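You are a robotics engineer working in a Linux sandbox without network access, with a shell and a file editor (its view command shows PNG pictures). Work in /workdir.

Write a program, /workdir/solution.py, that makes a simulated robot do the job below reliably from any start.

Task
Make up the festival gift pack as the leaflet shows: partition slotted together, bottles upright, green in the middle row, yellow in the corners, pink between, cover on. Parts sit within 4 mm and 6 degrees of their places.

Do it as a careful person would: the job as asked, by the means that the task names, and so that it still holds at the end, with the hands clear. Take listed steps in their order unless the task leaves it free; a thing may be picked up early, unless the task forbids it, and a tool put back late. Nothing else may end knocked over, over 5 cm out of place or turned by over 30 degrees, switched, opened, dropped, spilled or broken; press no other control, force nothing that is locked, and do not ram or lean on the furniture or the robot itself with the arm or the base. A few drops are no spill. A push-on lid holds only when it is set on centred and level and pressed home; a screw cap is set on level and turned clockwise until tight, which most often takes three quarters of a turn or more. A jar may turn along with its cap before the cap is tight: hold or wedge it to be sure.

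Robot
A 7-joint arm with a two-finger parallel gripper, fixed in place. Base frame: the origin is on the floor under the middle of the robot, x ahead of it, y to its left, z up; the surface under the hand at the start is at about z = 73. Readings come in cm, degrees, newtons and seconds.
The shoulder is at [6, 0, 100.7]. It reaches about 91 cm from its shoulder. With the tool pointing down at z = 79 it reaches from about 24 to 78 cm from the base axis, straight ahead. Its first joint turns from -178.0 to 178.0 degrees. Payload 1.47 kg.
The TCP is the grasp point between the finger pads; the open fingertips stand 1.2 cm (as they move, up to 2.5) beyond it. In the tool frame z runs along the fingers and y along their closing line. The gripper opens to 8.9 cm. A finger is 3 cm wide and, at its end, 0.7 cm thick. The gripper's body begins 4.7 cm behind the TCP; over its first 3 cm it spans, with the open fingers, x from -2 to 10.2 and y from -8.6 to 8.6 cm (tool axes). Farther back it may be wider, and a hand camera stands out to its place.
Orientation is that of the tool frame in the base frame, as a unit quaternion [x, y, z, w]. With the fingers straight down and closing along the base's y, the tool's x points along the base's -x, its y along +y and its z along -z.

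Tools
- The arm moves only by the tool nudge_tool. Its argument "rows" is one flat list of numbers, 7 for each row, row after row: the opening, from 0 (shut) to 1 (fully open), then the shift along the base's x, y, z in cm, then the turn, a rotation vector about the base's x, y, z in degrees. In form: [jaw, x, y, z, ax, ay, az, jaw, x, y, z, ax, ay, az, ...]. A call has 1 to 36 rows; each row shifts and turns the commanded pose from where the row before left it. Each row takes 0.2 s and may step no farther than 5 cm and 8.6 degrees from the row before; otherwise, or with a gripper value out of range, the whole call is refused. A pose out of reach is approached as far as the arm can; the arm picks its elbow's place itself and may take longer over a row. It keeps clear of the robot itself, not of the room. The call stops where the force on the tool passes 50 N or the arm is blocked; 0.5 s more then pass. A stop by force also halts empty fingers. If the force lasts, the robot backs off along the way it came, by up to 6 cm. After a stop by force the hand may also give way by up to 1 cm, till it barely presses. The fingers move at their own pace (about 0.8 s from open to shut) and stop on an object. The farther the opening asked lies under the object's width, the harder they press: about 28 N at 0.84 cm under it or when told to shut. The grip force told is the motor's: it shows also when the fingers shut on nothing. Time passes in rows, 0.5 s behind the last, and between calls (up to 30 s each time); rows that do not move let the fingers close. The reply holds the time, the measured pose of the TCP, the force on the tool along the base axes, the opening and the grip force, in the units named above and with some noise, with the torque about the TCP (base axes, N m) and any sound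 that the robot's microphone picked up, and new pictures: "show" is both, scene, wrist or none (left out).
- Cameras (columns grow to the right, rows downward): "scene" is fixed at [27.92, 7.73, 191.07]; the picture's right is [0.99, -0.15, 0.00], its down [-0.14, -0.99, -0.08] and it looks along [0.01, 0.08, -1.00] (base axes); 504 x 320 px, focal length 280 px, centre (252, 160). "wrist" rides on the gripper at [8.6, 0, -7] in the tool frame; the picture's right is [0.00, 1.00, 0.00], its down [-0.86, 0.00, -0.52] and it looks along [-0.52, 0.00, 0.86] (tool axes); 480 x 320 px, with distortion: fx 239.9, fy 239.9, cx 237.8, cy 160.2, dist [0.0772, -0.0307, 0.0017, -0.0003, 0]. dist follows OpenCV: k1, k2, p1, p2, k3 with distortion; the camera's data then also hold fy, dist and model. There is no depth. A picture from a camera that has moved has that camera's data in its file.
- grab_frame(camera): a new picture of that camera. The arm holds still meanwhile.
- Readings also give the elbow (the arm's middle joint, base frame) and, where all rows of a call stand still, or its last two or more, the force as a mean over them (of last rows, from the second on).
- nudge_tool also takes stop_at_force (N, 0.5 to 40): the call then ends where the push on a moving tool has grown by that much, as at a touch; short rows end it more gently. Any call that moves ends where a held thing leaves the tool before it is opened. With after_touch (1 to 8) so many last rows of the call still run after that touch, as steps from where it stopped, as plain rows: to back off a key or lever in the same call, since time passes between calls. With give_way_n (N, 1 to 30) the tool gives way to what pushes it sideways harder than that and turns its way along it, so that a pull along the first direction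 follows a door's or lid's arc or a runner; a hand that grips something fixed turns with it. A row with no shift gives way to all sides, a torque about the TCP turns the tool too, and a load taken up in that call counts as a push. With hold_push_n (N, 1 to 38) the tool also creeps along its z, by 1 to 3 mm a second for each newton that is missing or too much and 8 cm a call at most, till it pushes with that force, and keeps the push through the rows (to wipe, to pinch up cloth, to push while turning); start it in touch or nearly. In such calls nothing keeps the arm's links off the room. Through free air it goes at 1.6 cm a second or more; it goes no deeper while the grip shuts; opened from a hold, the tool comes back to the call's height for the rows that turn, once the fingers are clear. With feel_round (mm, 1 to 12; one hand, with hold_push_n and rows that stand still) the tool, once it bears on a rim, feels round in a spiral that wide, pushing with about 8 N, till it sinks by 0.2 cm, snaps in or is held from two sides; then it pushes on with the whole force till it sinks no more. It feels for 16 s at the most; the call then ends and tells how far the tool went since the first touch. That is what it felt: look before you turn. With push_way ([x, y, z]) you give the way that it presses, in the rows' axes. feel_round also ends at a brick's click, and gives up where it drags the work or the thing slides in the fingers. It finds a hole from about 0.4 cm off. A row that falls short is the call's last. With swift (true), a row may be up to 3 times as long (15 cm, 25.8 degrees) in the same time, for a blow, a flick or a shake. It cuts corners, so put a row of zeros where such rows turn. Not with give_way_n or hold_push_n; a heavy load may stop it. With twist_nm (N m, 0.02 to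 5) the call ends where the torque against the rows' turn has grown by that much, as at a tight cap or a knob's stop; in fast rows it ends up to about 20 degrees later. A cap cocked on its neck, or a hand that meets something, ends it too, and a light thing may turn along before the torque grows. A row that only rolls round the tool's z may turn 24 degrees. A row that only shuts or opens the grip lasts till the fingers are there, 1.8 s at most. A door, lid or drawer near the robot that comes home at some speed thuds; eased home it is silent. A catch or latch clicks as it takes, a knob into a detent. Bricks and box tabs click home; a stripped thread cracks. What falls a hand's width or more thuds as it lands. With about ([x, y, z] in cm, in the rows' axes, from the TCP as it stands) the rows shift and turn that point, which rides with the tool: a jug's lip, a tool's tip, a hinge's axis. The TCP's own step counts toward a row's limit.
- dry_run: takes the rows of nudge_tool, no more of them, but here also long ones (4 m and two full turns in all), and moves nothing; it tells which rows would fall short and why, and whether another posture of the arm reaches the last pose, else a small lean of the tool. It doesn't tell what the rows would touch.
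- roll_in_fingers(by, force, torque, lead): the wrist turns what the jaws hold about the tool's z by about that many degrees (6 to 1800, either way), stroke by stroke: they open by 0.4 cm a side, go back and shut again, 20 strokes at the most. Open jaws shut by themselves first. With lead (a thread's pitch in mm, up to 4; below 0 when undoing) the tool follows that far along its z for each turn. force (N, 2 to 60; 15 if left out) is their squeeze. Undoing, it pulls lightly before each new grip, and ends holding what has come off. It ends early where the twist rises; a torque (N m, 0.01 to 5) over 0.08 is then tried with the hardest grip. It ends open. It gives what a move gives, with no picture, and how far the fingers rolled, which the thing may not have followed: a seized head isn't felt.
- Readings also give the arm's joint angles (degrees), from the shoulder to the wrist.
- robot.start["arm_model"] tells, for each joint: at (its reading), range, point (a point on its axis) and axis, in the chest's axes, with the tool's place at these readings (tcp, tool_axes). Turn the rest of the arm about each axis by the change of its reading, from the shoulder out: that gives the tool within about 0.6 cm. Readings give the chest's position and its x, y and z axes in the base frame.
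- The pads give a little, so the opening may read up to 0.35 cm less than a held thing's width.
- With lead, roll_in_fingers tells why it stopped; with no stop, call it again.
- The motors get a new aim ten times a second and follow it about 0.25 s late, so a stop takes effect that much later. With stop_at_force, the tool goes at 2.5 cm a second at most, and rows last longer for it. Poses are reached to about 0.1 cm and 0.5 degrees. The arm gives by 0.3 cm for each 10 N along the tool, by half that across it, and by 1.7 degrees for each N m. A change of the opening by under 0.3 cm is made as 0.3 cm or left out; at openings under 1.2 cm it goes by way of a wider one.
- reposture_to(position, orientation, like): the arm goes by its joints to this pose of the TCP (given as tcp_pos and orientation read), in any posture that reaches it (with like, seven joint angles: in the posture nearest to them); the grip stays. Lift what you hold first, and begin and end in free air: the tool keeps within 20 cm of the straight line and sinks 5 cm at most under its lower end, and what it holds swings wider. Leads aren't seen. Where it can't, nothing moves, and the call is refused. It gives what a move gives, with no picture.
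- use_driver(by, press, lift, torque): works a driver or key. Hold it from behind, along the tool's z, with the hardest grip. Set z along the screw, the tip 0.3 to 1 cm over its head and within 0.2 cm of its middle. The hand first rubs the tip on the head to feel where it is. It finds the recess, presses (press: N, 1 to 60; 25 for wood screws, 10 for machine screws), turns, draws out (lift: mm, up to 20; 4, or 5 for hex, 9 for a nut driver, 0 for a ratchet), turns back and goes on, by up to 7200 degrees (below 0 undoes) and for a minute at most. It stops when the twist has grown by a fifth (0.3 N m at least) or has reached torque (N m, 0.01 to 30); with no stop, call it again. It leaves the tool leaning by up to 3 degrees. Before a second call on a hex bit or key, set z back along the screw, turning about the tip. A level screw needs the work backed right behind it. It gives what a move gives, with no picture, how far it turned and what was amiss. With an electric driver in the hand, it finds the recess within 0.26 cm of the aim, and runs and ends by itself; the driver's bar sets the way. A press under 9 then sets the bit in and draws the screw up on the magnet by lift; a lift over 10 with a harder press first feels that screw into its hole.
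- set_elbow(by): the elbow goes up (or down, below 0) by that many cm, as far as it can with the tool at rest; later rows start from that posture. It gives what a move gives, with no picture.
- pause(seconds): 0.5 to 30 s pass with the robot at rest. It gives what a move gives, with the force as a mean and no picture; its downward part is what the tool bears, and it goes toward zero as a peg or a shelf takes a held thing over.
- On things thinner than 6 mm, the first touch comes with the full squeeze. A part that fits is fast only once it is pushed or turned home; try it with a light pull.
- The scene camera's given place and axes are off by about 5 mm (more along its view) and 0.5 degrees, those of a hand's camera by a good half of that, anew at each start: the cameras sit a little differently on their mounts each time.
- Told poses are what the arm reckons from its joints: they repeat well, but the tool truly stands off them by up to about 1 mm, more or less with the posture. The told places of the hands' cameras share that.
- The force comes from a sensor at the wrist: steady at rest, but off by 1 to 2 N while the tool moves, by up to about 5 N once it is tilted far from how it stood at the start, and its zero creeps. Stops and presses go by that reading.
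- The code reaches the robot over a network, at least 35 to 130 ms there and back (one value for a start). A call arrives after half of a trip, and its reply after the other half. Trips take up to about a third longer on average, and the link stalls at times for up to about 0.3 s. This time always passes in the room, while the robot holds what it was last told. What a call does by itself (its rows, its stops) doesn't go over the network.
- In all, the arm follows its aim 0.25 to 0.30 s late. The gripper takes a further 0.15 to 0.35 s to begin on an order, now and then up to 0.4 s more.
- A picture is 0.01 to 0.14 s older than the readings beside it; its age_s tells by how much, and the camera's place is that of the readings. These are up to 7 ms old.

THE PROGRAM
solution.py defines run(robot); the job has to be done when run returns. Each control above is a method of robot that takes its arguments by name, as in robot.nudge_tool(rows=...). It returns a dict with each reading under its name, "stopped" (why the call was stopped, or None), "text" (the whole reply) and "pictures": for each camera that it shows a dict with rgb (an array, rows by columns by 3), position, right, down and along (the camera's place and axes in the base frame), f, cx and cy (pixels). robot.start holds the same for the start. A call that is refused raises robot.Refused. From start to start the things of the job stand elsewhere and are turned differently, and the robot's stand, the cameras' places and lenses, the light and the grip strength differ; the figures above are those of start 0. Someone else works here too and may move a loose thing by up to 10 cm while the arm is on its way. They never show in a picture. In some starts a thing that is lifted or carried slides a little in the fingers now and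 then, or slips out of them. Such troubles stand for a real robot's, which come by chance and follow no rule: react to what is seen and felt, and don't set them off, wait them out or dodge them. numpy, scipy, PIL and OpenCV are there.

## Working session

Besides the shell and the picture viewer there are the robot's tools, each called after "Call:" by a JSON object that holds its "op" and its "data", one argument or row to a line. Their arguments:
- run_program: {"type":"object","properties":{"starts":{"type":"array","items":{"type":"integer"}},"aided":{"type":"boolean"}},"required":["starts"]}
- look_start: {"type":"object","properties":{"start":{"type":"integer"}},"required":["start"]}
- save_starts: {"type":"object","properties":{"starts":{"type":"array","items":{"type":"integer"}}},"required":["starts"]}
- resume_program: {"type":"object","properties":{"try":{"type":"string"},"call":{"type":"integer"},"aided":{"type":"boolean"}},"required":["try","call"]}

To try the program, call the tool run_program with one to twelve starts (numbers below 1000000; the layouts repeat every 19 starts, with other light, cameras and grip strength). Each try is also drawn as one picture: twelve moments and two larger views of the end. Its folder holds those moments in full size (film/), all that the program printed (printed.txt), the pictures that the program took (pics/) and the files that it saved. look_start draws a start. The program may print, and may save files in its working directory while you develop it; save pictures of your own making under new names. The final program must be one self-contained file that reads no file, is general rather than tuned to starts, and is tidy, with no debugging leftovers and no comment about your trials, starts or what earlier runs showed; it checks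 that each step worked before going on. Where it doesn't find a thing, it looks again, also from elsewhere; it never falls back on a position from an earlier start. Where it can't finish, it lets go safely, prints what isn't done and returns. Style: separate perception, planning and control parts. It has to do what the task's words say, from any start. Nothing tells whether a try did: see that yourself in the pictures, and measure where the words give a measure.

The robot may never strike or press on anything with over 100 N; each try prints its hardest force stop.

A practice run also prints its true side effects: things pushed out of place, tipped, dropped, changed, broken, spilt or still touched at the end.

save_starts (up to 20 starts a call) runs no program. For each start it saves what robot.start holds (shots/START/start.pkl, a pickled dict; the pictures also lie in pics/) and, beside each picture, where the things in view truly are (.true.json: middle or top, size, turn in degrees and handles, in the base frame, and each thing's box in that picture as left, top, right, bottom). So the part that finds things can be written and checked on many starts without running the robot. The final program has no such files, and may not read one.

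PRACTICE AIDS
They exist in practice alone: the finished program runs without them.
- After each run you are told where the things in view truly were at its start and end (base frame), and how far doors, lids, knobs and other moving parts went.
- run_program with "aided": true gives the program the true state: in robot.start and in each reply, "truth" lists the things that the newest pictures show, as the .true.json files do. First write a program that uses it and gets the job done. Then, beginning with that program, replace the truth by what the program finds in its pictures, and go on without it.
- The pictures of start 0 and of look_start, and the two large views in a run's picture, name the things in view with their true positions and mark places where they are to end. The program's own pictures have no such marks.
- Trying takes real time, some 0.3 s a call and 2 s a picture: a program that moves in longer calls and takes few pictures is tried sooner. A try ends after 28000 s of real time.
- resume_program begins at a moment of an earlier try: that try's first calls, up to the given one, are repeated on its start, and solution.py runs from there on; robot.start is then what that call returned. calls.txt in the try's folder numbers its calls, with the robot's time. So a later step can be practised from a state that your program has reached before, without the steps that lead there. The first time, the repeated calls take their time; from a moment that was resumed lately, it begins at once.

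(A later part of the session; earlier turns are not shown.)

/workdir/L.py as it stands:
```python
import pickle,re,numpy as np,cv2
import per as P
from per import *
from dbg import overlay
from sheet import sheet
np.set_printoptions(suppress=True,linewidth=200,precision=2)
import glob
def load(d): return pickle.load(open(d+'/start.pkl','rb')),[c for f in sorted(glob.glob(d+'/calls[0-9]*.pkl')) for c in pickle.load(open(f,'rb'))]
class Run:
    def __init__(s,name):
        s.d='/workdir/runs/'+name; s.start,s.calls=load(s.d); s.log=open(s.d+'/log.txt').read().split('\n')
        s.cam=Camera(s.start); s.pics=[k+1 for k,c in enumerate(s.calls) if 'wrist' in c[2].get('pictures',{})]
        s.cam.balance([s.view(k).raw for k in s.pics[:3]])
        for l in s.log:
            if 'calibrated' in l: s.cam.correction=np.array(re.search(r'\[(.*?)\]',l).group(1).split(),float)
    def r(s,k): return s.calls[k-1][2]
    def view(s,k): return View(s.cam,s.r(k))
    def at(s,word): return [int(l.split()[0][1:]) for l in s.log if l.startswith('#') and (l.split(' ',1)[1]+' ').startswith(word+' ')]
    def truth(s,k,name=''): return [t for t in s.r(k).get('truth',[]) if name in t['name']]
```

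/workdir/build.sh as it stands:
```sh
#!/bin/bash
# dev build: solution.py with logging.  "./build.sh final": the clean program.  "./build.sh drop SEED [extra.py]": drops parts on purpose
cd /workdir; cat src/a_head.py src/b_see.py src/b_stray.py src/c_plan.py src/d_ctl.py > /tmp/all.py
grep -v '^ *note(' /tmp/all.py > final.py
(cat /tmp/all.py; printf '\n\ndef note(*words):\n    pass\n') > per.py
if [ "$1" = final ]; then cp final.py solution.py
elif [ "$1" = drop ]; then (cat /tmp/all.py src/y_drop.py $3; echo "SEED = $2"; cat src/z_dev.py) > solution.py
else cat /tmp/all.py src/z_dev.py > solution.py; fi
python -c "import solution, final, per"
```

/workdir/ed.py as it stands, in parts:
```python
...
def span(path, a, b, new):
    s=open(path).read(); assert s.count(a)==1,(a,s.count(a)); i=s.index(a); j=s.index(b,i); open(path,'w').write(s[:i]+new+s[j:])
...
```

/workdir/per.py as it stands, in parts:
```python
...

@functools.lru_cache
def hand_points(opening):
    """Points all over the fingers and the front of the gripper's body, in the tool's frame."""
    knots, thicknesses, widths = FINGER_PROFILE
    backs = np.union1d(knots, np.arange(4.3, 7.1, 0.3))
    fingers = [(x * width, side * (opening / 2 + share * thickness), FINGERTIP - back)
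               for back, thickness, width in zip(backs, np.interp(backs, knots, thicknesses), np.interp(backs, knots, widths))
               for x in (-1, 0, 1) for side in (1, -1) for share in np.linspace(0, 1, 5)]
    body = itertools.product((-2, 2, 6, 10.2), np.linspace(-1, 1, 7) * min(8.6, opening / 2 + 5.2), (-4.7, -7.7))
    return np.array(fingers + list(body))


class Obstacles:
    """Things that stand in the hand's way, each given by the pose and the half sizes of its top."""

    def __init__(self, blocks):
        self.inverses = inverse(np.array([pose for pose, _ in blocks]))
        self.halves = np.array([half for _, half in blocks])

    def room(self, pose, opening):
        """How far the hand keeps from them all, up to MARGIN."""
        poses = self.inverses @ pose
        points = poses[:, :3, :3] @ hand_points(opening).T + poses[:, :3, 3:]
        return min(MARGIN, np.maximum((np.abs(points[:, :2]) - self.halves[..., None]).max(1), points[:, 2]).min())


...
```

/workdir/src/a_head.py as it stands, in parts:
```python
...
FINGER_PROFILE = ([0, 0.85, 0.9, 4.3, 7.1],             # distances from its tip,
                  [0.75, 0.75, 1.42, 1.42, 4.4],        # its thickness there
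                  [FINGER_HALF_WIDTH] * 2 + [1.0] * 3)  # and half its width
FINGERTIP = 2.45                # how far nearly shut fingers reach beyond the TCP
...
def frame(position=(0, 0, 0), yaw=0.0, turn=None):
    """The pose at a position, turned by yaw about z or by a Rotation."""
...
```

```bash
cd /workdir && sed -n 330,660p src/d_ctl.py
```

```text
                middle = transform(pose, (0, 0, -STRIP_HEIGHT / 2))
                heading = self.planner.homeward(middle) + wrap(yaw_along(pose) - self.planner.homeward(middle), 180)
                pose = measure_strip(list(self.visit(self.planner.stations_aslant(middle, heading))), kind, pose)
                if pose is not None and not any(shares_edge(pose, other) for other in known):
                    return pose
        return None

    def count_bottles(self):
        """Lists the bottles that aren't packed, looking from more sides while some are missing."""
        centre = self.point(np.median(self.crate, 0), BOARD + BOTTLE_HEIGHT)
        stations = self.planner.stations_round(centre - 6 * unit(self.planner.bearing(centre)), 37)
        views, self.waiting = [], []
        for view in self.visit(stations, FULL_GAP):
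            views.append(view)
            if len(views) < 3:
                continue
            for colour, found in find_caps(views[-3:], frame(centre), (32, 32)):
                known = [pose for _, pose in self.waiting] + [self.base @ pose for pose in self.packed.values()]
                if all(apart(found.pose, pose) > 2.5 for pose in known):
                    self.waiting.append((colour, found.pose))
            note('bottles', [(c, p[:3, 3]) for c, p in self.waiting])
            if len(self.waiting) + len(self.packed) >= BOTTLE_COUNT:
                break

    def next_bottle(self, colour):
        """Strikes the bottle of a colour that is nearest to the base off the list, and returns its pose."""
        if all(other != colour for other, _ in self.waiting):
            self.count_bottles()
        choices = [k for k, (other, _) in enumerate(self.waiting) if other == colour]
        if not choices:
            raise GiveUp(f'no upright {colour} bottle could be found')
        return self.waiting.pop(min(choices, key=lambda k: apart(self.waiting[k][1], self.base)))[1]

    def seek_cover(self):
        """The cover's pose, whether it still waits or lies on the pack."""
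        heights = (BOARD + COVER_HEIGHT, BASE_HEIGHT - LEDGE_DEPTH + COVER_HEIGHT)
        stations = [self.planner.stations_round(self.point(pose[:3, 3], height), 26)
                    for pose, height in zip((self.cover, self.base), heights)]
        for view in self.visit([station for pair in zip(*stations) for station in pair], FULL_GAP):
            for height in heights:
                if found := find_cover(view, self.table + height):
                    note('cover', found)
                    self.cover = found.pose
                    return self.cover
        raise GiveUp('the cover could not be found again')

    # ---- the parts that were put in ------------------------------------------
    def inspect(self, place):
        """Looks at a place from two sides, and if need be from two more. Tells whether its part sits in it."""
        for distance, aside, turn in ((24, 5, 90), (28, 7, 45)):
            seat = self.base @ place.pose
            centre = seat[:3, 3] - 4 * unit(self.planner.bearing(seat[:3, 3]))
            stations = [self.planner.station(centre + side * aside * unit(yaw_of(seat) + turn), distance) for side in (1, -1)]
            views = list(self.visit(stations, FULL_GAP))
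            if place.handling is not COVER and not self.update_base(views):
                self.seek_base()
            elif place in self.review_cells(views) if place.handling is BOTTLE else self.shows(views, place):
                return True
        return False

    def review_cells(self, views):
        """Measures the bottles that the views show in cells of their colour, and returns those cells."""
        caps = find_caps(views, self.base @ frame((0, 0, BOTTLE_HEIGHT - BASE_DEPTH)), np.add(LIP_HALF, 1))
        seen = {cell: inverse(self.base) @ found.pose for colour, found in caps for cell in self.cells
                if colour == cell.kind and separation(self.base @ cell.pose, found.pose)[0] < 0.8}
        note('cells', len(seen), len(self.packed), [(self.cells.index(c), (p - c.pose)[:3, 3]) for c, p in seen.items()])
        self.packed.update(seen)
        return seen

    def off_centre(self):
        """The cells whose bottles stand too far from their middles."""
        return [cell for cell, pose in self.packed.items() if apart(pose, cell.pose) > 0.25]

    def shows(self, views, place):
        """Whether the views show a strip or the cover in its place."""
        seat = self.base @ place.pose
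        if place.handling is STRIP:
            found = fit(views, StripShape(place.kind), seat, (0, 0.3, 0.3, 0, 0, 1), (0.3, 0.15))
        else:
            found = fit(views, CoverShape, seat, (0.3, 0.3, 0.5, 2, 2, 2))
        length, turn = separation(seat, found.pose)
        note('inspect', place.kind, found.support, (inverse(seat) @ found.pose)[:3, 3], turn)
        return found.holds() and length < 0.4 and turn < 2.0


# =============================================================================
# Control: the job
# =============================================================================
class Job:
    """Fills the leaflet's places one by one."""

    def __init__(self, robot):
        camera = Camera(robot.start)
        self.planner = Planner(robot.start, camera)
        self.arm = Arm(robot, camera, self.planner)
        self.places = leaflet()
        self.to_do = list(self.places)
        self.lookout = Lookout(self.arm, self.places)

    def run(self):
        self.lookout.survey()
        self.lookout.calibrate()
        self.lookout.seek_cover()
        while self.to_do:
            if self.to_do[0] not in self.lookout.packed:
                self.fill(self.to_do[0])
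                self.tidy()
            self.to_do.pop(0)

    def fill(self, place):
        pick = self.pick_strip if place.handling is STRIP else self.pick_bottle if place.handling is BOTTLE else self.pick_cover
        for failures in range(8):
            with self.attempt(place):
                if not (failures and place.handling is STRIP and self.pick_fallen_strip(place)):
                    pick(place)
                self.put(place)
            if self.lookout.inspect(place):
                if place.handling is STRIP:
                    self.lookout.slotted.append(place)
                return
            self.lookout.waiting = []
        raise GiveUp(f'the {place.name} could not be put in its place')

    def tidy(self):
        """Centres the bottles that have shifted in their cells."""
        for _ in range(2):
            for cell in self.lookout.off_centre():
                with self.attempt(cell):
                    self.centre_bottle(cell)
                self.lookout.inspect(cell)

    @contextlib.contextmanager
    def attempt(self, place):
        try:
            yield
        except Mishap as mishap:
            print(f'{place.name}: {mishap}')
            note('MISHAP', mishap)
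            self.withdraw()

    # ---- picking -------------------------------------------------------------
    def strip_grip(self, part, place):
        return self.planner.strip_grip(part, place, self.lookout.base, self.lookout.obstacles(part, BOARD + COMB))

    def pick_strip(self, place):
        for seen in self.lookout.standing_strips(place.kind):
            if plan := self.strip_grip(seen, place):
                break
        else:
            raise Mishap(f'no {place.name} stands free in the rack')
        part, grip = plan
        view = self.arm.view_from(grip.hover(part, 5.6), grip.opening)
        found = fit([view], StripShape(place.kind), seen, (0, 0.3, 0, 0, 0, 0), (0.3, 0.15))
        note('strip hover', grip.lean, grip.depth, grip.lead_in[1][2, 3], roll_of(grip.lead_in[0]), (inverse(seen) @ part)[1, 3], grip.along, found)
        if not found.holds(0.5):
            raise Mishap('the strip is no longer where it was')
        self.take(found.pose @ inverse(seen) @ part, grip, place)

    def pick_fallen_strip(self, place):
        """Takes up a strip of the place's kind that has fallen. Tells whether there was one."""
        self.lookout.seek_cover()
        seen = self.lookout.seek_fallen_strip(place.kind, sum(other.kind == place.kind for other in self.to_do))
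        if seen is None:
            return False
        plan = self.strip_grip(seen, place)
        if plan is None and 45 < abs(roll_of(seen)) < 135:
            plan = self.strip_grip(self.lay_on_cover(seen), place)
        if plan is None:
            raise GiveUp('a strip has fallen where the fingers cannot get round it')
        part, grip = plan
        note('raising', part, roll_of(part), 'lean', grip.lean, 'depth', grip.depth, grip.lead_in[1][2, 3], 'askew', roll_of(grip.lead_in[0]), 'along', grip.along, grip.opening)
        self.lookout.go_to(grip.hover(part, 10), grip.opening)
        self.take(part, grip, place)
        return True

    def lay_on_cover(self, part):
        """Takes a lying strip by its edges and lays it where the fingers can get round it. Returns its new pose."""
        arm, lookout = self.arm, self.lookout
        to_face = frame((0, 0, -STRIP_HEIGHT / 2)) @ rolled(-math.copysign(90, roll_of(part)))
        face, rest = part @ to_face, self.planner.rest_on_cover(lookout.cover)
        rest = rest if roll_of(rest) * roll_of(part) > 0 else rest @ frame(yaw=180)
        grip = self.planner.edge_grip(face, rest @ to_face, lookout.obstacles(part, -5))
        if grip is None:
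            raise GiveUp('a strip has fallen where the fingers cannot get round it')
        lookout.go_to(grip.hover(face, 12), grip.opening)
        if not arm.creep(grip.hover(face, 0.8)):
            raise Mishap('the fingers met something on their way down')
        touched = arm.touches(grip.hover(face, -1.1), 3.0, 0.15)
        note('edge touch', touched, grip.lean, grip.along, (inverse(grip.pose(face)) @ arm.pose)[:3, 3], arm.reply['torque'], arm.force)
        start = arm.aim
        arm.follow([start], 0.0, rest=4)
        note('edges', arm.gap, arm.force)
        if abs(arm.gap - STRIP_HEIGHT) > 0.5:
            arm.follow([start], FLAT_STRIP.opening, rest=3)
            raise Mishap('the fingers did not get hold of the fallen strip')
        held = inverse(arm.pose) @ part
        held[1, 3] -= transform(held, (0, 0, -STRIP_HEIGHT / 2))[1]
        clear = at_least(start, lookout.table + CARRY_HEIGHT + 4)
        arm.load = Load(FLAT_STRIP, held, [start, clear, clear, clear])
        arm.glide(clear, 1.2)
        seat = rest @ inverse(held)
        arm.swing(at_least(seat, clear[2, 3]), 2.0, rest=2)
        if not arm.touches(raised(seat, -0.6), 3.0, 0.25):
            raise Mishap('the cover is no longer where it was')
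        note('laid', (arm.pose - seat)[:3, 3])
        arm.let_go()
        return rest

    def pick_bottle(self, place):
        self.take(*self.approach_bottle(self.lookout.next_bottle(place.kind), place), place)

    def approach_bottle(self, part, place):
        """Brings the open fingers over a bottle's cap. Returns its exact pose and the grip for it."""
        grip = self.planner.bottle_grip(part, place, self.lookout.base)
        stations = [shifted(grip.pose(part), 5 * unit(yaw_of(grip.pose(part))) + [0, 0, 11]), raised(grip.pose(part), 3.9)]
        views = list(self.lookout.visit(stations, BOTTLE.opening))
        found = fit_cap(views, part)
        note('cap', grip.lean, found)
        if not found.holds() or place.kind not in [colour_at(view, found.pose) for view in views]:
            raise Mishap('the bottle is no longer where it was')
        return found.pose, grip

    def pick_cover(self, place):
        part = self.lookout.seek_cover()
        grip = self.planner.cover_grip(part, place, self.lookout.base)
        view = self.arm.view_from(raised(grip.pose(part), 4.5), COVER.opening)
        found = fit([view], CoverShape, part, (0.3, 0.3, 0.3, 0, 0, 1))
        note('cover hover', grip.lean, found)
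        if not found.holds():
            raise Mishap('the cover is no longer where it was')
        self.take(found.pose, grip, place)

    def take(self, part, grip, place):
        """Grasps a part and lifts it to the carrying height."""
        way = self.planner.way_out(grip, part, place, self.lookout.base)
        self.grasp(part, grip, place.handling, way)
        self.arm.follow([pose for start, end, pace in zip(way, way[1:], (1.2, 2.0, 2.0)) for pose in straight(start, end, pace)])

    def grasp(self, part, grip, handling, way):
        """Shuts the fingers on a part from just above it."""
        arm = self.arm
        if not all(arm.creep(pose) for pose in grip.way_in(part)):
            raise Mishap('the fingers met something on their way down')
        arm.follow([arm.aim], 0.0, rest=5)
        note('gripped', arm.gap, (inverse(arm.pose) @ part)[:3, 3])
        if not 0.5 * handling.width < arm.gap < 1.1 * handling.width + 0.2:
            arm.follow([arm.aim], grip.opening, rest=3)
            raise Mishap('the fingers did not get hold of the part')
        held = inverse(arm.pose) @ part
        held[1, 3] = 0.0        # the fingers centre what they hold
        arm.load = Load(handling, held, way)

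    # ---- placing -------------------------------------------------------------
    def put(self, place):
        """Sets the load into its place; where it jams, the base is measured anew and the aim varied."""
        arm, lookout = self.arm, self.lookout
        turn, _ = self.planner.way_round(place, lookout.base, arm.load.held)

        def seat(x=0.0, y=0.0):
            return lookout.base @ place.pose @ frame((x, y, 0), turn) @ inverse(arm.load.held)

        for offset in ((0, 0), (0, 0), (0.13, 0), (-0.13, 0), (0, 0.15), (0, -0.15)):
            stations = self.planner.stations_over_base(raised(seat(), place.drop), lookout.base)
            if not any(lookout.update_base([self.look_past_load(station)]) for station in stations):
                raise Mishap('the base is no longer where it was')
            over = raised(seat(*offset), place.drop)
            arm.swing(over, 2.0, rest=2)
            if arm.touches(raised(seat(*offset), place.handling.entry + 1.6), 5.0, 0.5):
                raise Mishap('something is in the way over the pack')
            if arm.lower_into(seat(*offset), place.handling.slide):
                note('home', True, (arm.pose - seat())[:3, 3])
                arm.let_go()
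                return
            note('AGAIN')
            arm.rise(over[2, 3])
        raise Mishap('the part does not go into its place')

    def centre_bottle(self, cell):
        """Lifts a packed bottle a little and sets it down in the middle of its cell."""
        arm = self.arm
        part, grip = self.approach_bottle(self.lookout.base @ self.lookout.packed[cell], cell)
        start = grip.pose(part)
        self.grasp(part, grip, BOTTLE, [start] + [raised(start, 0.8)] * 3)
        seat = shifted(start, (self.lookout.base @ cell.pose)[:3, 3] - transform(arm.pose, arm.load.held[:3, 3]))
        note('CENTRE', (seat - start)[:3, 3])
        arm.follow(straight(arm.aim, raised(start, 0.8), 0.4) + straight(raised(start, 0.8), raised(seat, 0.8), 0.2))
        if not arm.lower_into(seat, BOTTLE.slide):
            raise Mishap('the bottle does not settle in its cell')
        arm.let_go()

    def look_past_load(self, station):
        """The view from a station. If the cover is held, the view also tells how it now sits in the fingers."""
        view, load = self.arm.view_from(station), self.arm.load
        if load.handling is COVER:
            found = fit([view], CoverShape, view.tool @ load.held, (0.3, 0.3, 1, 1, 1, 3))
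            note('in hand', found.support, (inverse(view.tool @ load.held) @ found.pose)[:3, 3], separation(view.tool @ load.held, found.pose)[1])
            if found.holds():
                load.held = inverse(view.tool) @ found.pose
        return view

    # ---- when something went wrong -------------------------------------------
    def withdraw(self):
        """Puts back what the hand holds, if anything, and takes the hand up into free air."""
        arm = self.arm
        try:
            if arm.load:
                start, lifted, clear, inner = arm.load.way
                arm.rise(inner[2, 3])
                arm.swing(inner, 2.0)
                arm.follow(straight(inner, clear, 2.0) + straight(clear, lifted, 2.0))
                arm.touches(raised(start, -0.3), 4.0)
        except Mishap as mishap:
            print(f'While putting a part back: {mishap}')
            if arm.load:
                arm.touches(raised(arm.aim, self.lookout.table + 3 - arm.aim[2, 3]), 4.0)
        if arm.load:
            arm.let_go()
        arm.rise(self.lookout.table + TRAVEL_HEIGHT)


def run(robot):
    job = Job(robot)
    try:
        job.run()
    except (GiveUp, Mishap, robot.Refused) as trouble:
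        print(f'Stopped: {trouble}.')
        print('Not put in place:', ', '.join(place.name for place in job.to_do))
        with contextlib.suppress(Mishap, robot.Refused):
            job.withdraw()
    else:
        print('The gift pack is made up.')
```

```bash
cd /workdir && cat src/b_stray.py; cat src/y_drop.py src/x_exp.py src/z_dev.py; cat t52.py; cat ed.py
```

```text
# =============================================================================
# Perception: finding a strip that has fallen, whichever way it lies
# =============================================================================
def likeness(colour, other, scale=0.4):
    return 1 / (1 + ((colour - other) ** 2).sum(-1) / scale ** 2)


class CardMap:
    """A view's colours, and how much each of its pixels looks like the strips' card."""

    def __init__(self, view):
        image = cv2.GaussianBlur(view.rgb, (0, 0), 0.7)
        red, green, blue = np.moveaxis(cv2.blur(image, (3, 3)) + 0.01, -1, 0)
        card = np.clip(1.8 - np.hypot((green / red - 0.865) / 0.04, (blue / red - 0.67) / 0.09), 0, 1)
        self.view, self.eye = view, view.eye[:3, 3]
        self.layers = np.dstack([np.log(image + 0.03), card, view.clear_pixels()]).astype(np.float32)

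    def at(self, points):
        """The colour at each point of a table of points, how like card it is, and whether it is in sight."""
        parts = np.array_split(self.view.project(points).astype(np.float32), len(points) // 30000 + 1)
        values = np.vstack([cv2.remap(self.layers, uv, None, cv2.INTER_LINEAR) for uv in parts])
        return values[..., :3], values[..., 3] * values[..., 4], values[..., 4]

    def borders(self, inside, outside, own=None):
        """For pairs of points, how clearly the first is on card, of a strip's own colour, and the second off it."""
        (colour, card, _), (other, _, seen) = self.at(inside), self.at(outside)
        return card * seen * (1 - likeness(colour, other, 0.15)) * (1 if own is None else likeness(colour, own))

    def segments(self):
        """The straight edges beside card, as pairs of lines of sight."""
        red, _, blue, _, _ = np.moveaxis(self.layers, -1, 0)
        images = [np.clip(image, 0, 255).astype(np.uint8) for image in (255 + 110 * red, 50 + 300 * (red - blue))]
        ends = np.vstack([cv2.createLineSegmentDetector().detect(image)[0] for image in images]).reshape(-1, 2, 2)
        near = cv2.dilate(self.layers[..., 3], np.ones((5, 5), np.uint8)) * self.layers[..., 4]
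        return self.view.rays(ends[(np.linalg.norm(ends[:, 0] - ends[:, 1], axis=1) > 16) & (sample(near, ends.mean(1)) > 0.5)])


def line_scores(maps, lines):
    """How well the views bear out that card ends at each of some lines in space."""
    along = lines[:, 1] - lines[:, 0]
    points = lines[:, :1] + np.linspace(0.1, 0.9, 6)[:, None] * along[:, None]
    scores = []
    for seen in maps:
        aside = 0.15 * normalised(np.cross(along, lines[:, 0] - seen.eye))[:, None]
        scores.append(np.max([seen.borders(points - side * aside, points + side * aside).mean(1) for side in (1, -1)], 0))
    return np.sort(scores, 0)[1:].mean(0)


def card_lines(maps, table):
    """The straight edges of card over the table, as pairs of points."""
    segments = [seen.segments() for seen in maps]
    planes = np.vstack([np.c_[np.cross(rays[:, 0], rays[:, 1]), -np.cross(rays[:, 0], rays[:, 1]) @ seen.eye]
                        for seen, rays in zip(maps, segments)])
    best = []
    for seen, rays in ((seen, rays) for seen, own in zip(maps, segments) for rays in own):
        lines = seen.eye - (planes @ np.r_[seen.eye, 1] / (rays @ planes[:, :3].T + 1e-12)).T[..., None] * rays
        along = lines[:, 1] - lines[:, 0]
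        length = np.linalg.norm(along, axis=1)
        lines = lines[(np.abs(lines[..., 2] - table - 6) < 6.5).all(1) & (length < 21.5) & (np.abs(along[:, 2]) < 0.6 * length)]
        if len(lines):
            scores = line_scores(maps, lines)
            best.append((scores.max() * np.linalg.norm(rays[0] - rays[1]) ** 0.5, lines[scores.argmax()]))
    kept = []
    for _, line in sorted(best, key=lambda entry: -entry[0]):
        if all(np.linalg.norm(np.cross(line - a, normalised(b - a)), axis=1).max() > 0.45 for a, b in kept):
            kept.append(line)
    return kept[:80]


def strips_along(line, kind, table):
    """All poses of a strip over the table that have the line on one of their long edges."""
    along = normalised(line[1] - line[0])
    across = normalised(np.cross([0, 0, 1], along))
    pose = frame(line.mean(0), turn=Rotation.from_matrix(np.column_stack([along, across, np.cross(along, across)])))
    room = max(0.0, STRIP_LENGTH[kind] - np.linalg.norm(line[1] - line[0])) / 2 + 0.3
    moves = small_moves(np.array([(x, 0, 0, roll, 0, 0) for x in np.arange(-room, room, 0.35) for roll in range(-120, 121, 12)]))
    poses = np.vstack([pose @ moves, pose @ moves @ frame((0, 0, STRIP_HEIGHT))])
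    return poses[np.minimum(poses[:, 2, 3], poses[:, 2, 3] - STRIP_HEIGHT * poses[:, 2, 2]) > table - 0.5]


def face_outline(kind):
    """Points round a strip's face with their outward normals, as groups: top, bottom, ends and slots."""
    half, slots = STRIP_LENGTH[kind] / 2, STRIP_SLOTS[kind]
    xs = [x for x in np.linspace(0.8 - half, half - 0.8, 10) if all(abs(x - slot) > 0.6 for slot, _ in slots)]
    groups = [[((x, 0, 3 * side), (0, 0, side)) for x in xs] for side in (1, -1)]
    groups.append([((side * half, 0, z), (side, 0, 0)) for side in (1, -1) for z in (-2, -0.7, 0.7, 2)])
    groups.append([((x - side * 0.23, 0, z + dz), (side, 0, 0)) for x, z in slots for side in (1, -1) for dz in (-0.9, 0, 0.9)])
    return [(np.array(group)[:, 0] - [0, 0, STRIP_HEIGHT / 2], np.array(group)[:, 1]) for group in groups]


def strip_scores(maps, kind, poses, margin):
    """How well the views bear out each pose: a plain face of card that ends within a margin of the outline."""
    axes, scores = poses[:, :3, :3].transpose(0, 2, 1), []
    outline = face_outline(kind)
    within = np.vstack([outline[0][0] - [0, 0, depth] for depth in (0.7, 2.0, 3.3)])
    for seen in maps:
        facing = np.sign(((seen.eye - poses[:, :3, 3]) * axes[:, 1]).sum(1, keepdims=True))
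        face = (poses[:, :3, 3] + facing * axes[:, 1] * STRIP_THICKNESS / 2)[:, None]
        colour, card, _ = seen.at(face + within @ axes)
        own = np.median(colour, 1, keepdims=True)
        groups = [seen.borders(*(face + (points + side * margin * normals) @ axes for side in (-1, 1)), own).mean(1)
                  for points, normals in outline]
        scores.append(np.sqrt(groups).mean(0) ** 2 * (card * likeness(colour, own)).mean(1))
    return np.sort(scores, 0)[-3:].mean(0)


def polish_strip(maps, kind, pose):
    """The best pose near a guess, by a random search that narrows down, as (score, pose)."""
    middle, random = frame((0, 0, -STRIP_HEIGHT / 2)), np.random.default_rng(0)
    mean, spread = np.zeros(6), np.diag([0.4, 0.4, 0.4, 10, 2.5, 2.5]) ** 2
    for margin in np.linspace(0.35, 0.18, 8):
        moves = random.multivariate_normal(mean, spread, 250)
        best = moves[np.argsort(strip_scores(maps, kind, pose @ middle @ small_moves(moves) @ inverse(middle), margin))[-20:]]
        mean, spread = best.mean(0), 0.3 * spread + 0.8 * np.cov(best.T)
    pose = pose @ middle @ small_move(mean) @ inverse(middle)
    return strip_scores(maps, kind, pose[None], 0.25)[0], pose


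def find_fallen_strips(views, kind, table):
    """The likeliest poses of a strip in several views, as (score, pose), best first."""
    maps = [CardMap(view) for view in views]
    candidates = []
    for line in card_lines(maps, table):
        poses = strips_along(line, kind, table)
        if len(poses):
            scores = strip_scores(maps, kind, poses, 0.3)
            candidates += [(scores[k], poses[k]) for k in scores.argsort()[-50:]]
    if not candidates:
        return []
    (scores, poses), found = map(np.array, zip(*candidates)), []
    middles = poses[:, :3, 3] - poses[:, :3, 2] * STRIP_HEIGHT / 2
    for _ in range(10):
        best = scores.argmax()
        found.append(polish_strip(maps, kind, poses[best]))
        scores[(np.linalg.norm(middles - middles[best], axis=1) < 1.5) & (poses[:, :3, 2] @ poses[best, :3, 2] > 0.8)] = 0
    return sorted(found, key=lambda entry: -entry[0])


def measure_strip(views, kind, guess):
    """The exact pose of a fallen strip, or None. One that is more or less upright shows its upper edge best."""
    score, pose = polish_strip([CardMap(view) for view in views], kind, guess)
    edge = fit(views, StripShape(kind), pose, (0, 0.2, 0.3, 0, 1, 1), (0.3, 0.15))
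    note('measured', score, roll_of(pose), transform(pose, (0, 0, -3)), pose, edge)
    if abs(roll_of(pose)) < 60 and edge.holds(0.4 if score > 0.4 else 0.55) and score > 0.15:
        ends = fit(views, StripShape(kind), edge.pose, (0.3, 0, 0, 0, 0, 0), (0.3, 0.15))
        note('ends', ends, (inverse(edge.pose) @ ends.pose)[0, 3])
        return ends.pose if ends.holds() else edge.pose
    return pose if score > 0.4 else None


def sort_rack(views, rack):
    """The strips that stand properly in the rack and those that stand askew, each as (kind, pose)."""
    standing, askew = [], []
    for kind, pose in find_strips(views[0], rack, (6, 6), 6):
        found = fit(views, StripShape(kind), pose, (0, 0.3, 0.5, 0, 2, 2), (0.5, 0.3, 0.15))
        note('rack', kind, found)
        level = abs(found.pose[2, 3] - rack[2, 3]) < 0.35 and tilt_of(found.pose) < 2.0
        (standing if found.holds() and level else askew).append((kind, found.pose))
    return standing, askew


def shares_edge(pose, other):
    """Whether either long edge of a strip lies on the upper edge of another."""
    ends = transform(inverse(other) @ pose, [[(x, 0, z) for x in (-6, 6)] for z in (0, -STRIP_HEIGHT)])
    return bool((np.linalg.norm(ends[..., 1:], axis=2) < 0.5).all(1).any())




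# ---- development: drops parts on purpose, by opening the fingers ----
import random
DROP = dict(strip=1.0, bottle=0.6, cover=1.0, early=0.4, skip=True)
class _Dropper:
    def __init__(s, robot):
        s._r = robot; s.start = robot.start; s.Refused = robot.Refused; s.left = None; s.job = None; s.done = set()
        s.rnd = random.Random(int(abs(sum(robot.start['tcp_pos'])) * 100) + SEED); s.load = None
    def __getattr__(s, name): return getattr(s._r, name)
    def nudge_tool(s, rows, **k):
        load = s.job.arm.load
        if load is not s.load:
            s.load = load; s.left = None
            key = len(s.job.to_do)
            if load and key not in s.done:
                s.done.add(key)
                kind = 'strip' if load.handling is STRIP else 'bottle' if load.handling is BOTTLE else 'cover'
                if s.rnd.random() < DROP[kind]:
                    s.left = s.rnd.choice([3, 4, 4, 5, 6]) if s.rnd.random() < DROP['early'] * (kind == 'strip') else s.rnd.randrange(7, 30)
        R = np.array(rows).reshape(-1, 7)
        if s.left is None or not load: return s._r.nudge_tool(rows=rows, **k)
        if s.left >= len(R):
            s.left -= len(R); return s._r.nudge_tool(rows=rows, **k)
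        R = R[:s.left + 3].copy(); R[s.left:, 0] = (load.handling.width + 0.45) / FULL_GAP
        R = np.vstack([R, [R[-1, 0], 0, 0, 0, 0, 0, 0]]); n = s.left; s.left = None
        s._r.nudge_tool(rows=R.ravel().tolist())
        r = dict(s._r.nudge_tool(rows=[0.0] * 7)); r['stopped'] = 'dropped on purpose'
        note('DROPPED', n, r['tcp_pos'])
        return r
_Job = Job
class Job(_Job):
    def __init__(s, robot):
        d = _Dropper(robot); super().__init__(d); d.job = s
    def run(s):
        DROP.update(strip=1.0, early=0.6)
        L = s.lookout
        L.survey(); L.calibrate(); L.seek_cover()
        while s.to_do[0].handling is STRIP:
            s.fill(s.to_do[0]); s.to_do.pop(0)
    def pick_fallen_strip(s, place):
        note('TRUTH', [(t['name'][:5], t['centre'], t['yaw'], t['tilt']) for t in s.arm.reply['truth'] if t['tilt'] > 4.5 and 'eaflet' not in t['name']])
        return super().pick_fallen_strip(place)


# ---- development wrapper ----
import pickle, traceback
np.set_printoptions(suppress=True, linewidth=220, precision=2)
_LOG = []; _CALLS = []
def _fmt(w):
    if isinstance(w, Fit):
        return f"[{w.pose[:3,3]} yaw {yaw_of(w.pose):.1f} tilt {tilt_of(w.pose):.1f} sup {w.support:.2f} n {w.matches} sd {np.round(w.doubt,3)}]"
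    if isinstance(w, np.ndarray) and w.shape == (4, 4):
        return f"<{w[:3,3]} yaw {yaw_of(w):.1f} tilt {tilt_of(w):.1f}>"
    if isinstance(w, (float, np.floating)): return f"{w:.2f}"
    if isinstance(w, (list, tuple)): return '(' + ' '.join(_fmt(x) for x in w) + ')'
    return str(w)
def note(*words):
    _LOG.append(f"#{len(_CALLS)} " + ' '.join(_fmt(w) for w in words))
class _Spy:
    def __init__(s, robot): s._r = robot; s.start = robot.start; s.Refused = robot.Refused
    def __getattr__(s, name):
        f = getattr(s._r, name)
        def g(**k):
            try: r = f(**k)
            except s.Refused as e:
                _LOG.append(f"   REFUSED {name} {e}"); raise
            _CALLS.append((name, k, r))
            extra = [l for l in r['text'].split('\n') if l.split(':')[0] not in ('time_s','tcp_pos','orientation','wrist_force','torque','finger_gap','gripper_force','joint angles','elbow','chest position','chest axes','mean force',"joints allow a turn about the tool's z of")]
            extra=[e for e in extra if 'changed by as much' not in e and 'stops so far' not in e]
            if extra or r['stopped'] and 'changed by as much' not in r['stopped']: _LOG.append(f"   #{len(_CALLS)} t={r['time_s']} {r['tcp_pos']} gap {r['finger_gap']} stop={(r['stopped'] or '')[:60]} {[e[:150] for e in extra if not e.startswith('stopped in row')]}")
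            return r
        return g
_run = run
def run(robot):
    try: _run(_Spy(robot))
    except Exception: 
        _LOG.append(traceback.format_exc()); print(traceback.format_exc()[-600:])
    open('log.txt', 'w').write('\n'.join(_LOG) + '\n')
    pickle.dump(robot.start, open('start.pkl', 'wb'))
    for k in range(0, len(_CALLS), 100): pickle.dump(_CALLS[k:k + 100], open(f'calls{k // 100:02d}.pkl', 'wb'))
from L import *
import time
R=Run('024_start8'); pl=Planner(R.start,R.cam)
cover=frame((61.3,47.9,82.8),78.3); n=unit(-11.7); base=frame((56.9,15.6,79),-16)
def at(gap,z,roll=0): return frame(cover[:3,3]-(8.8+gap)*n+[0,0,z-82.8],78.3)@rolled(roll)
print('gap roll | turn lean depth straddle opening along | goal in part frame, roll | entry roll')
for gap,roll,z,nb in ((2.0,0,79.8,[6.6]),(1.65,0,79.8,[6.6]),(4.3,0,79.8,[2,6.6]),(3.95,0,79.8,[2,6.6]),(4.65,0,79.8,[2,6.6]),(2.5,30,80.6,[2,6.6]),(6.2,-30,80.6,[2,6.6]),(0.15,20,81.2,[6.6]),(6.4,-52,79.0,[6.6,8.9]),(2,3,80.9,[6.6]),(2.2,-90,82.95,[2,6.6]),(14,-90,73.15,[2,6.6])):
    t=time.time(); part=at(gap,z,roll)
    ob=Obstacles([(frame((0,0,75.3)),(99,99)),(cover,COVER_HALF)]+[(at(g,79.8),(10.35 if g<5 else 7.7,0.15)) for g in nb])
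    p=pl.strip_grip(part,leaflet()[0],base,ob)
    if p is None: print(gap,roll,None,f'{time.time()-t:.1f}s'); continue
    u,g=p
    print(gap,roll,'|',g.turn,g.lean,g.depth,round(g.depth-g.lead_in[1][2,3],2),round(g.opening,2),g.along,'|',(inverse(part)@u)[:3,3],round(roll_of(u)),'|',round(roll_of(u@g.lead_in[0])),f'{time.time()-t:.1f}s')
def sub(path, old, new):
    s=open(path).read(); assert s.count(old)==1,(old,s.count(old)); open(path,'w').write(s.replace(old,new))
def span(path, a, b, new):
    s=open(path).read(); assert s.count(a)==1,(a,s.count(a)); i=s.index(a); j=s.index(b,i); open(path,'w').write(s[:i]+new+s[j:])
A='src/a_head.py'; B='src/b_see.py'; C='src/c_plan.py'; D='src/d_ctl.py'
```

```bash
cd /workdir && python - <<'E'
from ed import *
span(C,'@functools.lru_cache','class Obstacles','''@functools.lru_cache
def hand_points(opening):
    """Points all over the fingers, the space between them and the front of the gripper's body, in the tool's frame."""
    knots, thicknesses, widths = FINGER_PROFILE
    backs = np.union1d(knots, np.arange(4.3, 7.1, 0.4))
    fingers = [(x * width, y * (opening / 2 + thickness), FINGERTIP - back)
               for back, thickness, width in zip(backs, np.interp(backs, knots, thicknesses), np.interp(backs, knots, widths))
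               for x in (-1, 0, 1) for y in np.linspace(-1, 1, 25)]
    body = itertools.product((-2, 2, 6, 10.2), np.linspace(-1, 1, 7) * min(8.6, opening / 2 + 5.2), (-4.7, -7.7))
    return np.array(fingers + list(body))


''')
E
./build.sh && python t52.py
```

```text
gap roll | turn lean depth straddle opening along | goal in part frame, roll | entry roll
2.0 0 | 180 0 1.15 1.15 0.95 0 | [0.  0.1 0. ] 0 | 0 0.0s
1.65 0 | 180 0 1.15 0.65 1.2 0 | [0.   0.55 0.  ] 0 | -21 0.1s
4.3 0 | 180 0 1.7 1.7 0.95 0 | [0. 0. 0.] 0 | 0 0.0s
3.95 0 | 180 0 1.7 0.65 0.95 0 | [0.   0.25 0.  ] 0 | 0 0.0s
4.65 0 | 180 0 1.7 0.65 0.95 0 | [ 0.   -0.25  0.  ] 0 | 0 0.0s
2.5 30 | 180 0 1.15 0.65 1.33 0 | [ 0.   3.  -0.8] 0 | 0 0.2s
6.2 -30 | 180 0 1.15 0.65 1.31 0 | [ 0.   -1.55 -0.2 ] -15 | -1 0.2s
0.15 20 None 1.2s
6.4 -52 | 180 0 1.7 1.7 1.37 9.3 | [ 0.   -0.83 -0.06] -45 | -66 0.9s
2 3 | 180 8 1.7 1.7 0.95 0 | [0. 0. 0.] 3 | 3 0.0s
2.2 -90 | 180 0 1.7 1.15 2.1 0 | [ 0.   -4.24 -1.76] -45 | -45 0.0s
14 -90 None 0.6s
```

```bash
cd /workdir && sed -n 1,280p src/b_see.py
```

```text
# =============================================================================
# Perception: the wrist camera
# =============================================================================
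def tool_pose(reply):
    return frame(reply['tcp_pos'], turn=Rotation.from_quat(reply['orientation']))


def camera_axes(picture):
    return Rotation.from_matrix(np.column_stack([picture[k] for k in ('right', 'down', 'along')]))


def past_bottles(eye, points, bottles):
    """Which lines of sight miss all of the bottles."""
    depths = np.linspace(0, BOTTLE_HEIGHT, 14)
    radii = np.interp(depths, *BOTTLE_PROFILE) + 0.2
    rays = points - eye
    clear = np.ones(len(points), bool)
    for bottle in bottles:
        axis = transform(bottle, np.outer(-depths, [0, 0, 1]))
        share = (axis[:, 2, None] - eye[2]) / np.minimum(rays[:, 2], -0.01)
        miss = np.linalg.norm(eye[:2] + share[..., None] * rays[:, :2] - axis[:, None, :2], axis=2)
        clear &= ~((miss < radii[:, None]) & (share > 0) & (share < 1.02)).any(0)
    return clear


def past_ribbon(eye, points, cover):
    """Which lines of sight miss the ribbon and the knob on the cover's top."""
    eye, points = transform(inverse(cover), eye), transform(inverse(cover), points)
    hits = np.abs(eye[:2] + (points - eye)[:, :2] * eye[2] / np.maximum(eye[2] - points[:, 2:], 0.01))
    return (hits.min(1) > RIBBON_HALF_WIDTH + 0.15) & (np.hypot(*hits.T) > KNOB_RADIUS + 1.0)


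class Camera:
    """The wrist camera: its lens, its seat on the hand and its colour balance."""

    def __init__(self, reply):
        picture = reply['pictures']['wrist']
        self.height, self.width = picture['rgb'].shape[:2]
        self.focal = np.array([picture['f'], picture.get('fy', picture['f'])], float)
        self.centre = np.array([picture['cx'], picture['cy']], float) - 0.5
        self.distortion = np.array(picture.get('dist', np.zeros(5)), float)
        self.told_mount = inverse(tool_pose(reply)) @ frame(picture['position'], turn=camera_axes(picture))
        self.correction = np.zeros(6)
        self.gain = np.ones(3)
        self.balance([picture['rgb']])

    @property
    def mount(self):
        return self.told_mount @ small_move(self.correction)

    def balance(self, images):
        """Sets the gains so that the room's greys come out as an even 0.5."""
        pixels = np.vstack([cv2.blur(image, (5, 5))[::4, ::4].reshape(-1, 3) for image in images]).astype(float)
        pixels = pixels[pixels.sum(1) >= np.median(pixels.sum(1))] + 1
        tint = np.log(pixels / pixels.mean(1, keepdims=True))
        off_grey = np.abs(tint - np.median(tint, 0)).sum(1)
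        self.gain = 0.5 / np.median(pixels[off_grey <= np.median(off_grey)], 0)

    def pixels(self, points):
        """Where points, given in the camera's frame, fall in the picture."""
        depth = np.maximum(points[..., 2], 1e-3)
        x, y = np.clip(points[..., 0] / depth, -1.4, 1.4), np.clip(points[..., 1] / depth, -1.1, 1.1)
        k1, k2, p1, p2, k3 = self.distortion
        r2 = x * x + y * y
        radial = 1 + r2 * (k1 + r2 * (k2 + r2 * k3))
        bent = np.stack([x * radial + 2 * p1 * x * y + p2 * (r2 + 2 * x * x),
                         y * radial + p1 * (r2 + 2 * y * y) + 2 * p2 * x * y], -1)
        return bent * self.focal + self.centre


class View:
    """One wrist picture with the pose that it was taken from."""

    def __init__(self, camera, reply):
        picture = reply['pictures']['wrist']
        self.camera = camera
        self.raw = picture['rgb']
        self.gap = reply['finger_gap']
        self.tool = frame(reply['tcp_pos'], turn=camera_axes(picture) * rotation_of(camera.told_mount).inv())
        self.bottles = []       # poses of the bottles that may be in the line of sight
        self.cover = None       # pose of the cover, if the view goes through it

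    @property
    def rgb(self):
        return (self.raw * self.camera.gain).astype(np.float32)

    @property
    def eye(self):
        return self.tool @ self.camera.mount

    def project(self, points):
        return self.camera.pixels(transform(inverse(self.eye), points))

    def rays(self, pixels):
        """The lines of sight through pixels, in the base's axes."""
        camera = self.camera
        flat = cv2.undistortPoints(((pixels - camera.centre) / camera.focal).reshape(-1, 1, 2), np.eye(3), camera.distortion)
        return np.insert(flat.reshape(pixels.shape), 2, 1, axis=-1) @ self.eye[:3, :3].T

    def clear_pixels(self):
        """The mask of the pixels that show the room and not the fingers."""
        mask = np.zeros(self.raw.shape[:2], np.uint8)
        mask[2:-2, 2:-2] = 1
        inner = self.gap / 2 - 0.15
        tip = np.interp(self.gap, [4.0, FULL_GAP], [FINGERTIP, 1.2]) + 0.15
        to_camera = inverse(self.camera.mount)
        for side in (1, -1):
            for levels in (((tip, 1.1), (tip - 3.5, 1.7)), ((tip - 3.5, 1.9), (-5.0, 4.5))):
                corners = [(x, side * y, z) for z, thick in levels for x in (-1.7, 1.7) for y in (inner, inner + thick)]
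                hull = cv2.convexHull(self.camera.pixels(transform(to_camera, corners)).astype(np.int32))
                cv2.fillConvexPoly(mask, hull, 0)
        return mask

    def sees(self, points):
        """Which points are in the picture and hidden by nothing that is known."""
        uv = self.project(points)
        seen = map_coordinates(self.clear_pixels(), [uv[:, 1], uv[:, 0]], order=0) > 0
        seen &= past_bottles(self.eye[:3, 3], points, self.bottles)
        if self.cover is not None:
            seen &= past_ribbon(self.eye[:3, 3], points, self.cover)
        return seen

    def plan(self, plane, half, step):
        """The picture laid out on a plane's x-y rectangle, and the mask of what it covers."""
        xs, ys = (np.arange(-round(h / step), round(h / step) + 1) * step for h in half)
        grid = np.stack([*np.meshgrid(xs, ys), np.zeros((len(ys), len(xs)))], -1)
        u, v = np.moveaxis(self.project(transform(plane, grid)).astype(np.float32), -1, 0)
        image = cv2.remap(self.rgb, u, v, cv2.INTER_LINEAR, borderMode=cv2.BORDER_REPLICATE)
        return image, cv2.remap(self.clear_pixels(), u, v, cv2.INTER_NEAREST) > 0

    def footprint(self, z):
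        """A level plane and half sizes that take in most of what the picture shows at a height."""
        eye = self.eye
        height = eye[2, 3] - z
        rays = np.array([[x, y, 1] for x in (-1, 1) for y in (-0.67, 0.67)]) @ eye[:3, :3].T
        plane = frame((*eye[:2, 3], z), yaw_of(self.tool))
        corners = (rays * height / np.maximum(-rays[:, 2:], 0.6)) @ plane[:3, :3]
        low, high = corners.min(0)[:2], corners.max(0)[:2]
        return plane @ frame((*(low + high) / 2, 0)), (high - low) / 2


# =============================================================================
# Perception: fitting a part's outline to the edges in the pictures
# =============================================================================
def brightness(rgb):
    return rgb.mean(-1)


def goldness(rgb):
    return rgb[..., 1] - rgb[..., 2]


def yellowness(rgb):
    return (rgb[..., 0] + rgb[..., 1]) / 2 - rgb[..., 2]


@dataclass
class Edges:
    """Points on a part's outline, with the outward normal and the tangent at each."""
    points: np.ndarray
    normals: np.ndarray
    tangents: np.ndarray

    @staticmethod
    def level(rows):
        points, normals = (np.array(column, float) for column in zip(*rows))
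        return Edges(points, normals, np.cross(normals, [0, 0, 1]))

    def only(self, chosen):
        return Edges(self.points[chosen], self.normals[chosen], self.tangents[chosen])


@dataclass
class BaseShape:
    """Both outlines of the gold lip, as far as the packed bottles leave them in sight."""
    bottles: list

    @staticmethod
    def feature(rgb):
        return goldness(rgb)

    def edges(self, eye):
        rows = []
        for side in range(4):
            out, along = unit(90 * side), unit(90 * side + 90)
            half, length = LIP_HALF[side % 2], LIP_HALF[1 - side % 2]
            section = LIP_SECTION + [half, 0]
            slopes = (section[:, 0] - eye @ out) / (eye[2] - section[:, 1])
            for (reach, z), sign in ((section[slopes.argmax()], 1), (section[slopes.argmin()], -1)):
                for t in np.arange(-length + 0.7, length - 0.6, 0.5):
                    at_rib = side % 2 == 0 and abs(abs(t) - PITCH / 2) < 1.3
                    if not (at_rib and sign < 0):
                        rows.append((out * reach + along * t + [0, 0, z], out * sign))
        edges = Edges.level(rows)
        return edges.only(past_bottles(eye, edges.points, self.bottles))


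class CoverShape:
    """The ribbon's cross on the cover's top."""

    @staticmethod
    def feature(rgb):
        return yellowness(rgb)

    @staticmethod
    def edges(eye):
        rows = []
        for arm in range(4):
            out, across = unit(90 * arm), unit(90 * arm + 90)
            for t in np.arange(3.0, COVER_HALF[arm % 2] - 0.4, 0.4):
                rows += [(out * t + across * side * RIBBON_HALF_WIDTH, across * side) for side in (1, -1)]
            if eye @ out < COVER_HALF[arm % 2] - 1.0:
                rows += [(out * COVER_HALF[arm % 2] + across * t, out) for t in (-0.6, -0.2, 0.2, 0.6)]
        return Edges.level(rows)


@dataclass
class StripShape:
    """The bright upper edge of a strip."""
    kind: str

    @staticmethod
    def feature(rgb):
        return brightness(rgb)

    def edges(self, eye):
        rows = []
        for start, end in STRIP_TOPS[self.kind]:
            for x in np.arange(start + 0.3, end - 0.2, 0.4):
                rows += [((x, side * STRIP_THICKNESS / 2, 0), (0, side, 0)) for side in (1, -1)]
            for y in (-0.05, 0, 0.05):
                rows += [((start, y, 0), (-1, 0, 0)), ((end, y, 0), (1, 0, 0))]
        return Edges.level(rows)


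@dataclass
class CapShape:
    """The rim of a cap's top, or those of several caps."""
    centres: tuple = ((0, 0, 0),)

    @staticmethod
    def feature(rgb):
        return rgb

    def edges(self, eye):
        return Edges.level([(centre + CAP_RADIUS * unit(angle) - [0, 0, CAP_ROUNDING], unit(angle))
                            for centre in self.centres for angle in range(0, 360, 6)])


@dataclass
class Trace:
    """Where a picture shows the edges that a pose predicts."""
    view: View
    sought: Edges               # in the part's frame
    found: Edges
    pixels: np.ndarray
    across: np.ndarray          # unit normals in the picture

    def errors(self, pose):
        return ((self.view.project(transform(pose, self.found.points)) - self.pixels) * self.across).sum(1)


def sample(image, uv):
    """A grey or colour image's values between its pixels."""
    if image.ndim == 3:
        return np.stack([sample(channel, uv) for channel in np.moveaxis(image, -1, 0)], -1)
    return map_coordinates(image, [uv[..., 1], uv[..., 0]], order=1, mode='nearest')


def trace(view, shape, pose, reach):
    """Seeks, within reach of each outline point, where the shape's feature falls off or its own colour ends."""
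    eye = view.eye[:3, 3]
    edges = shape.edges(transform(inverse(pose), eye))
    edges = edges.only(view.sees(transform(pose, edges.points)))
    points = edges.points
    if not len(points):
        return Trace(view, edges, edges, np.zeros((0, 2)), np.zeros((0, 2)))
    uv, ahead, outside = (view.project(transform(pose, points + 0.05 * d)) for d in (0, edges.tangents, edges.normals))
    across = (ahead - uv)[:, ::-1] * [1, -1]
    across *= np.sign(((outside - uv) * across).sum(1))[:, None] / (np.linalg.norm(across, axis=1)[:, None] + 1e-9)
```

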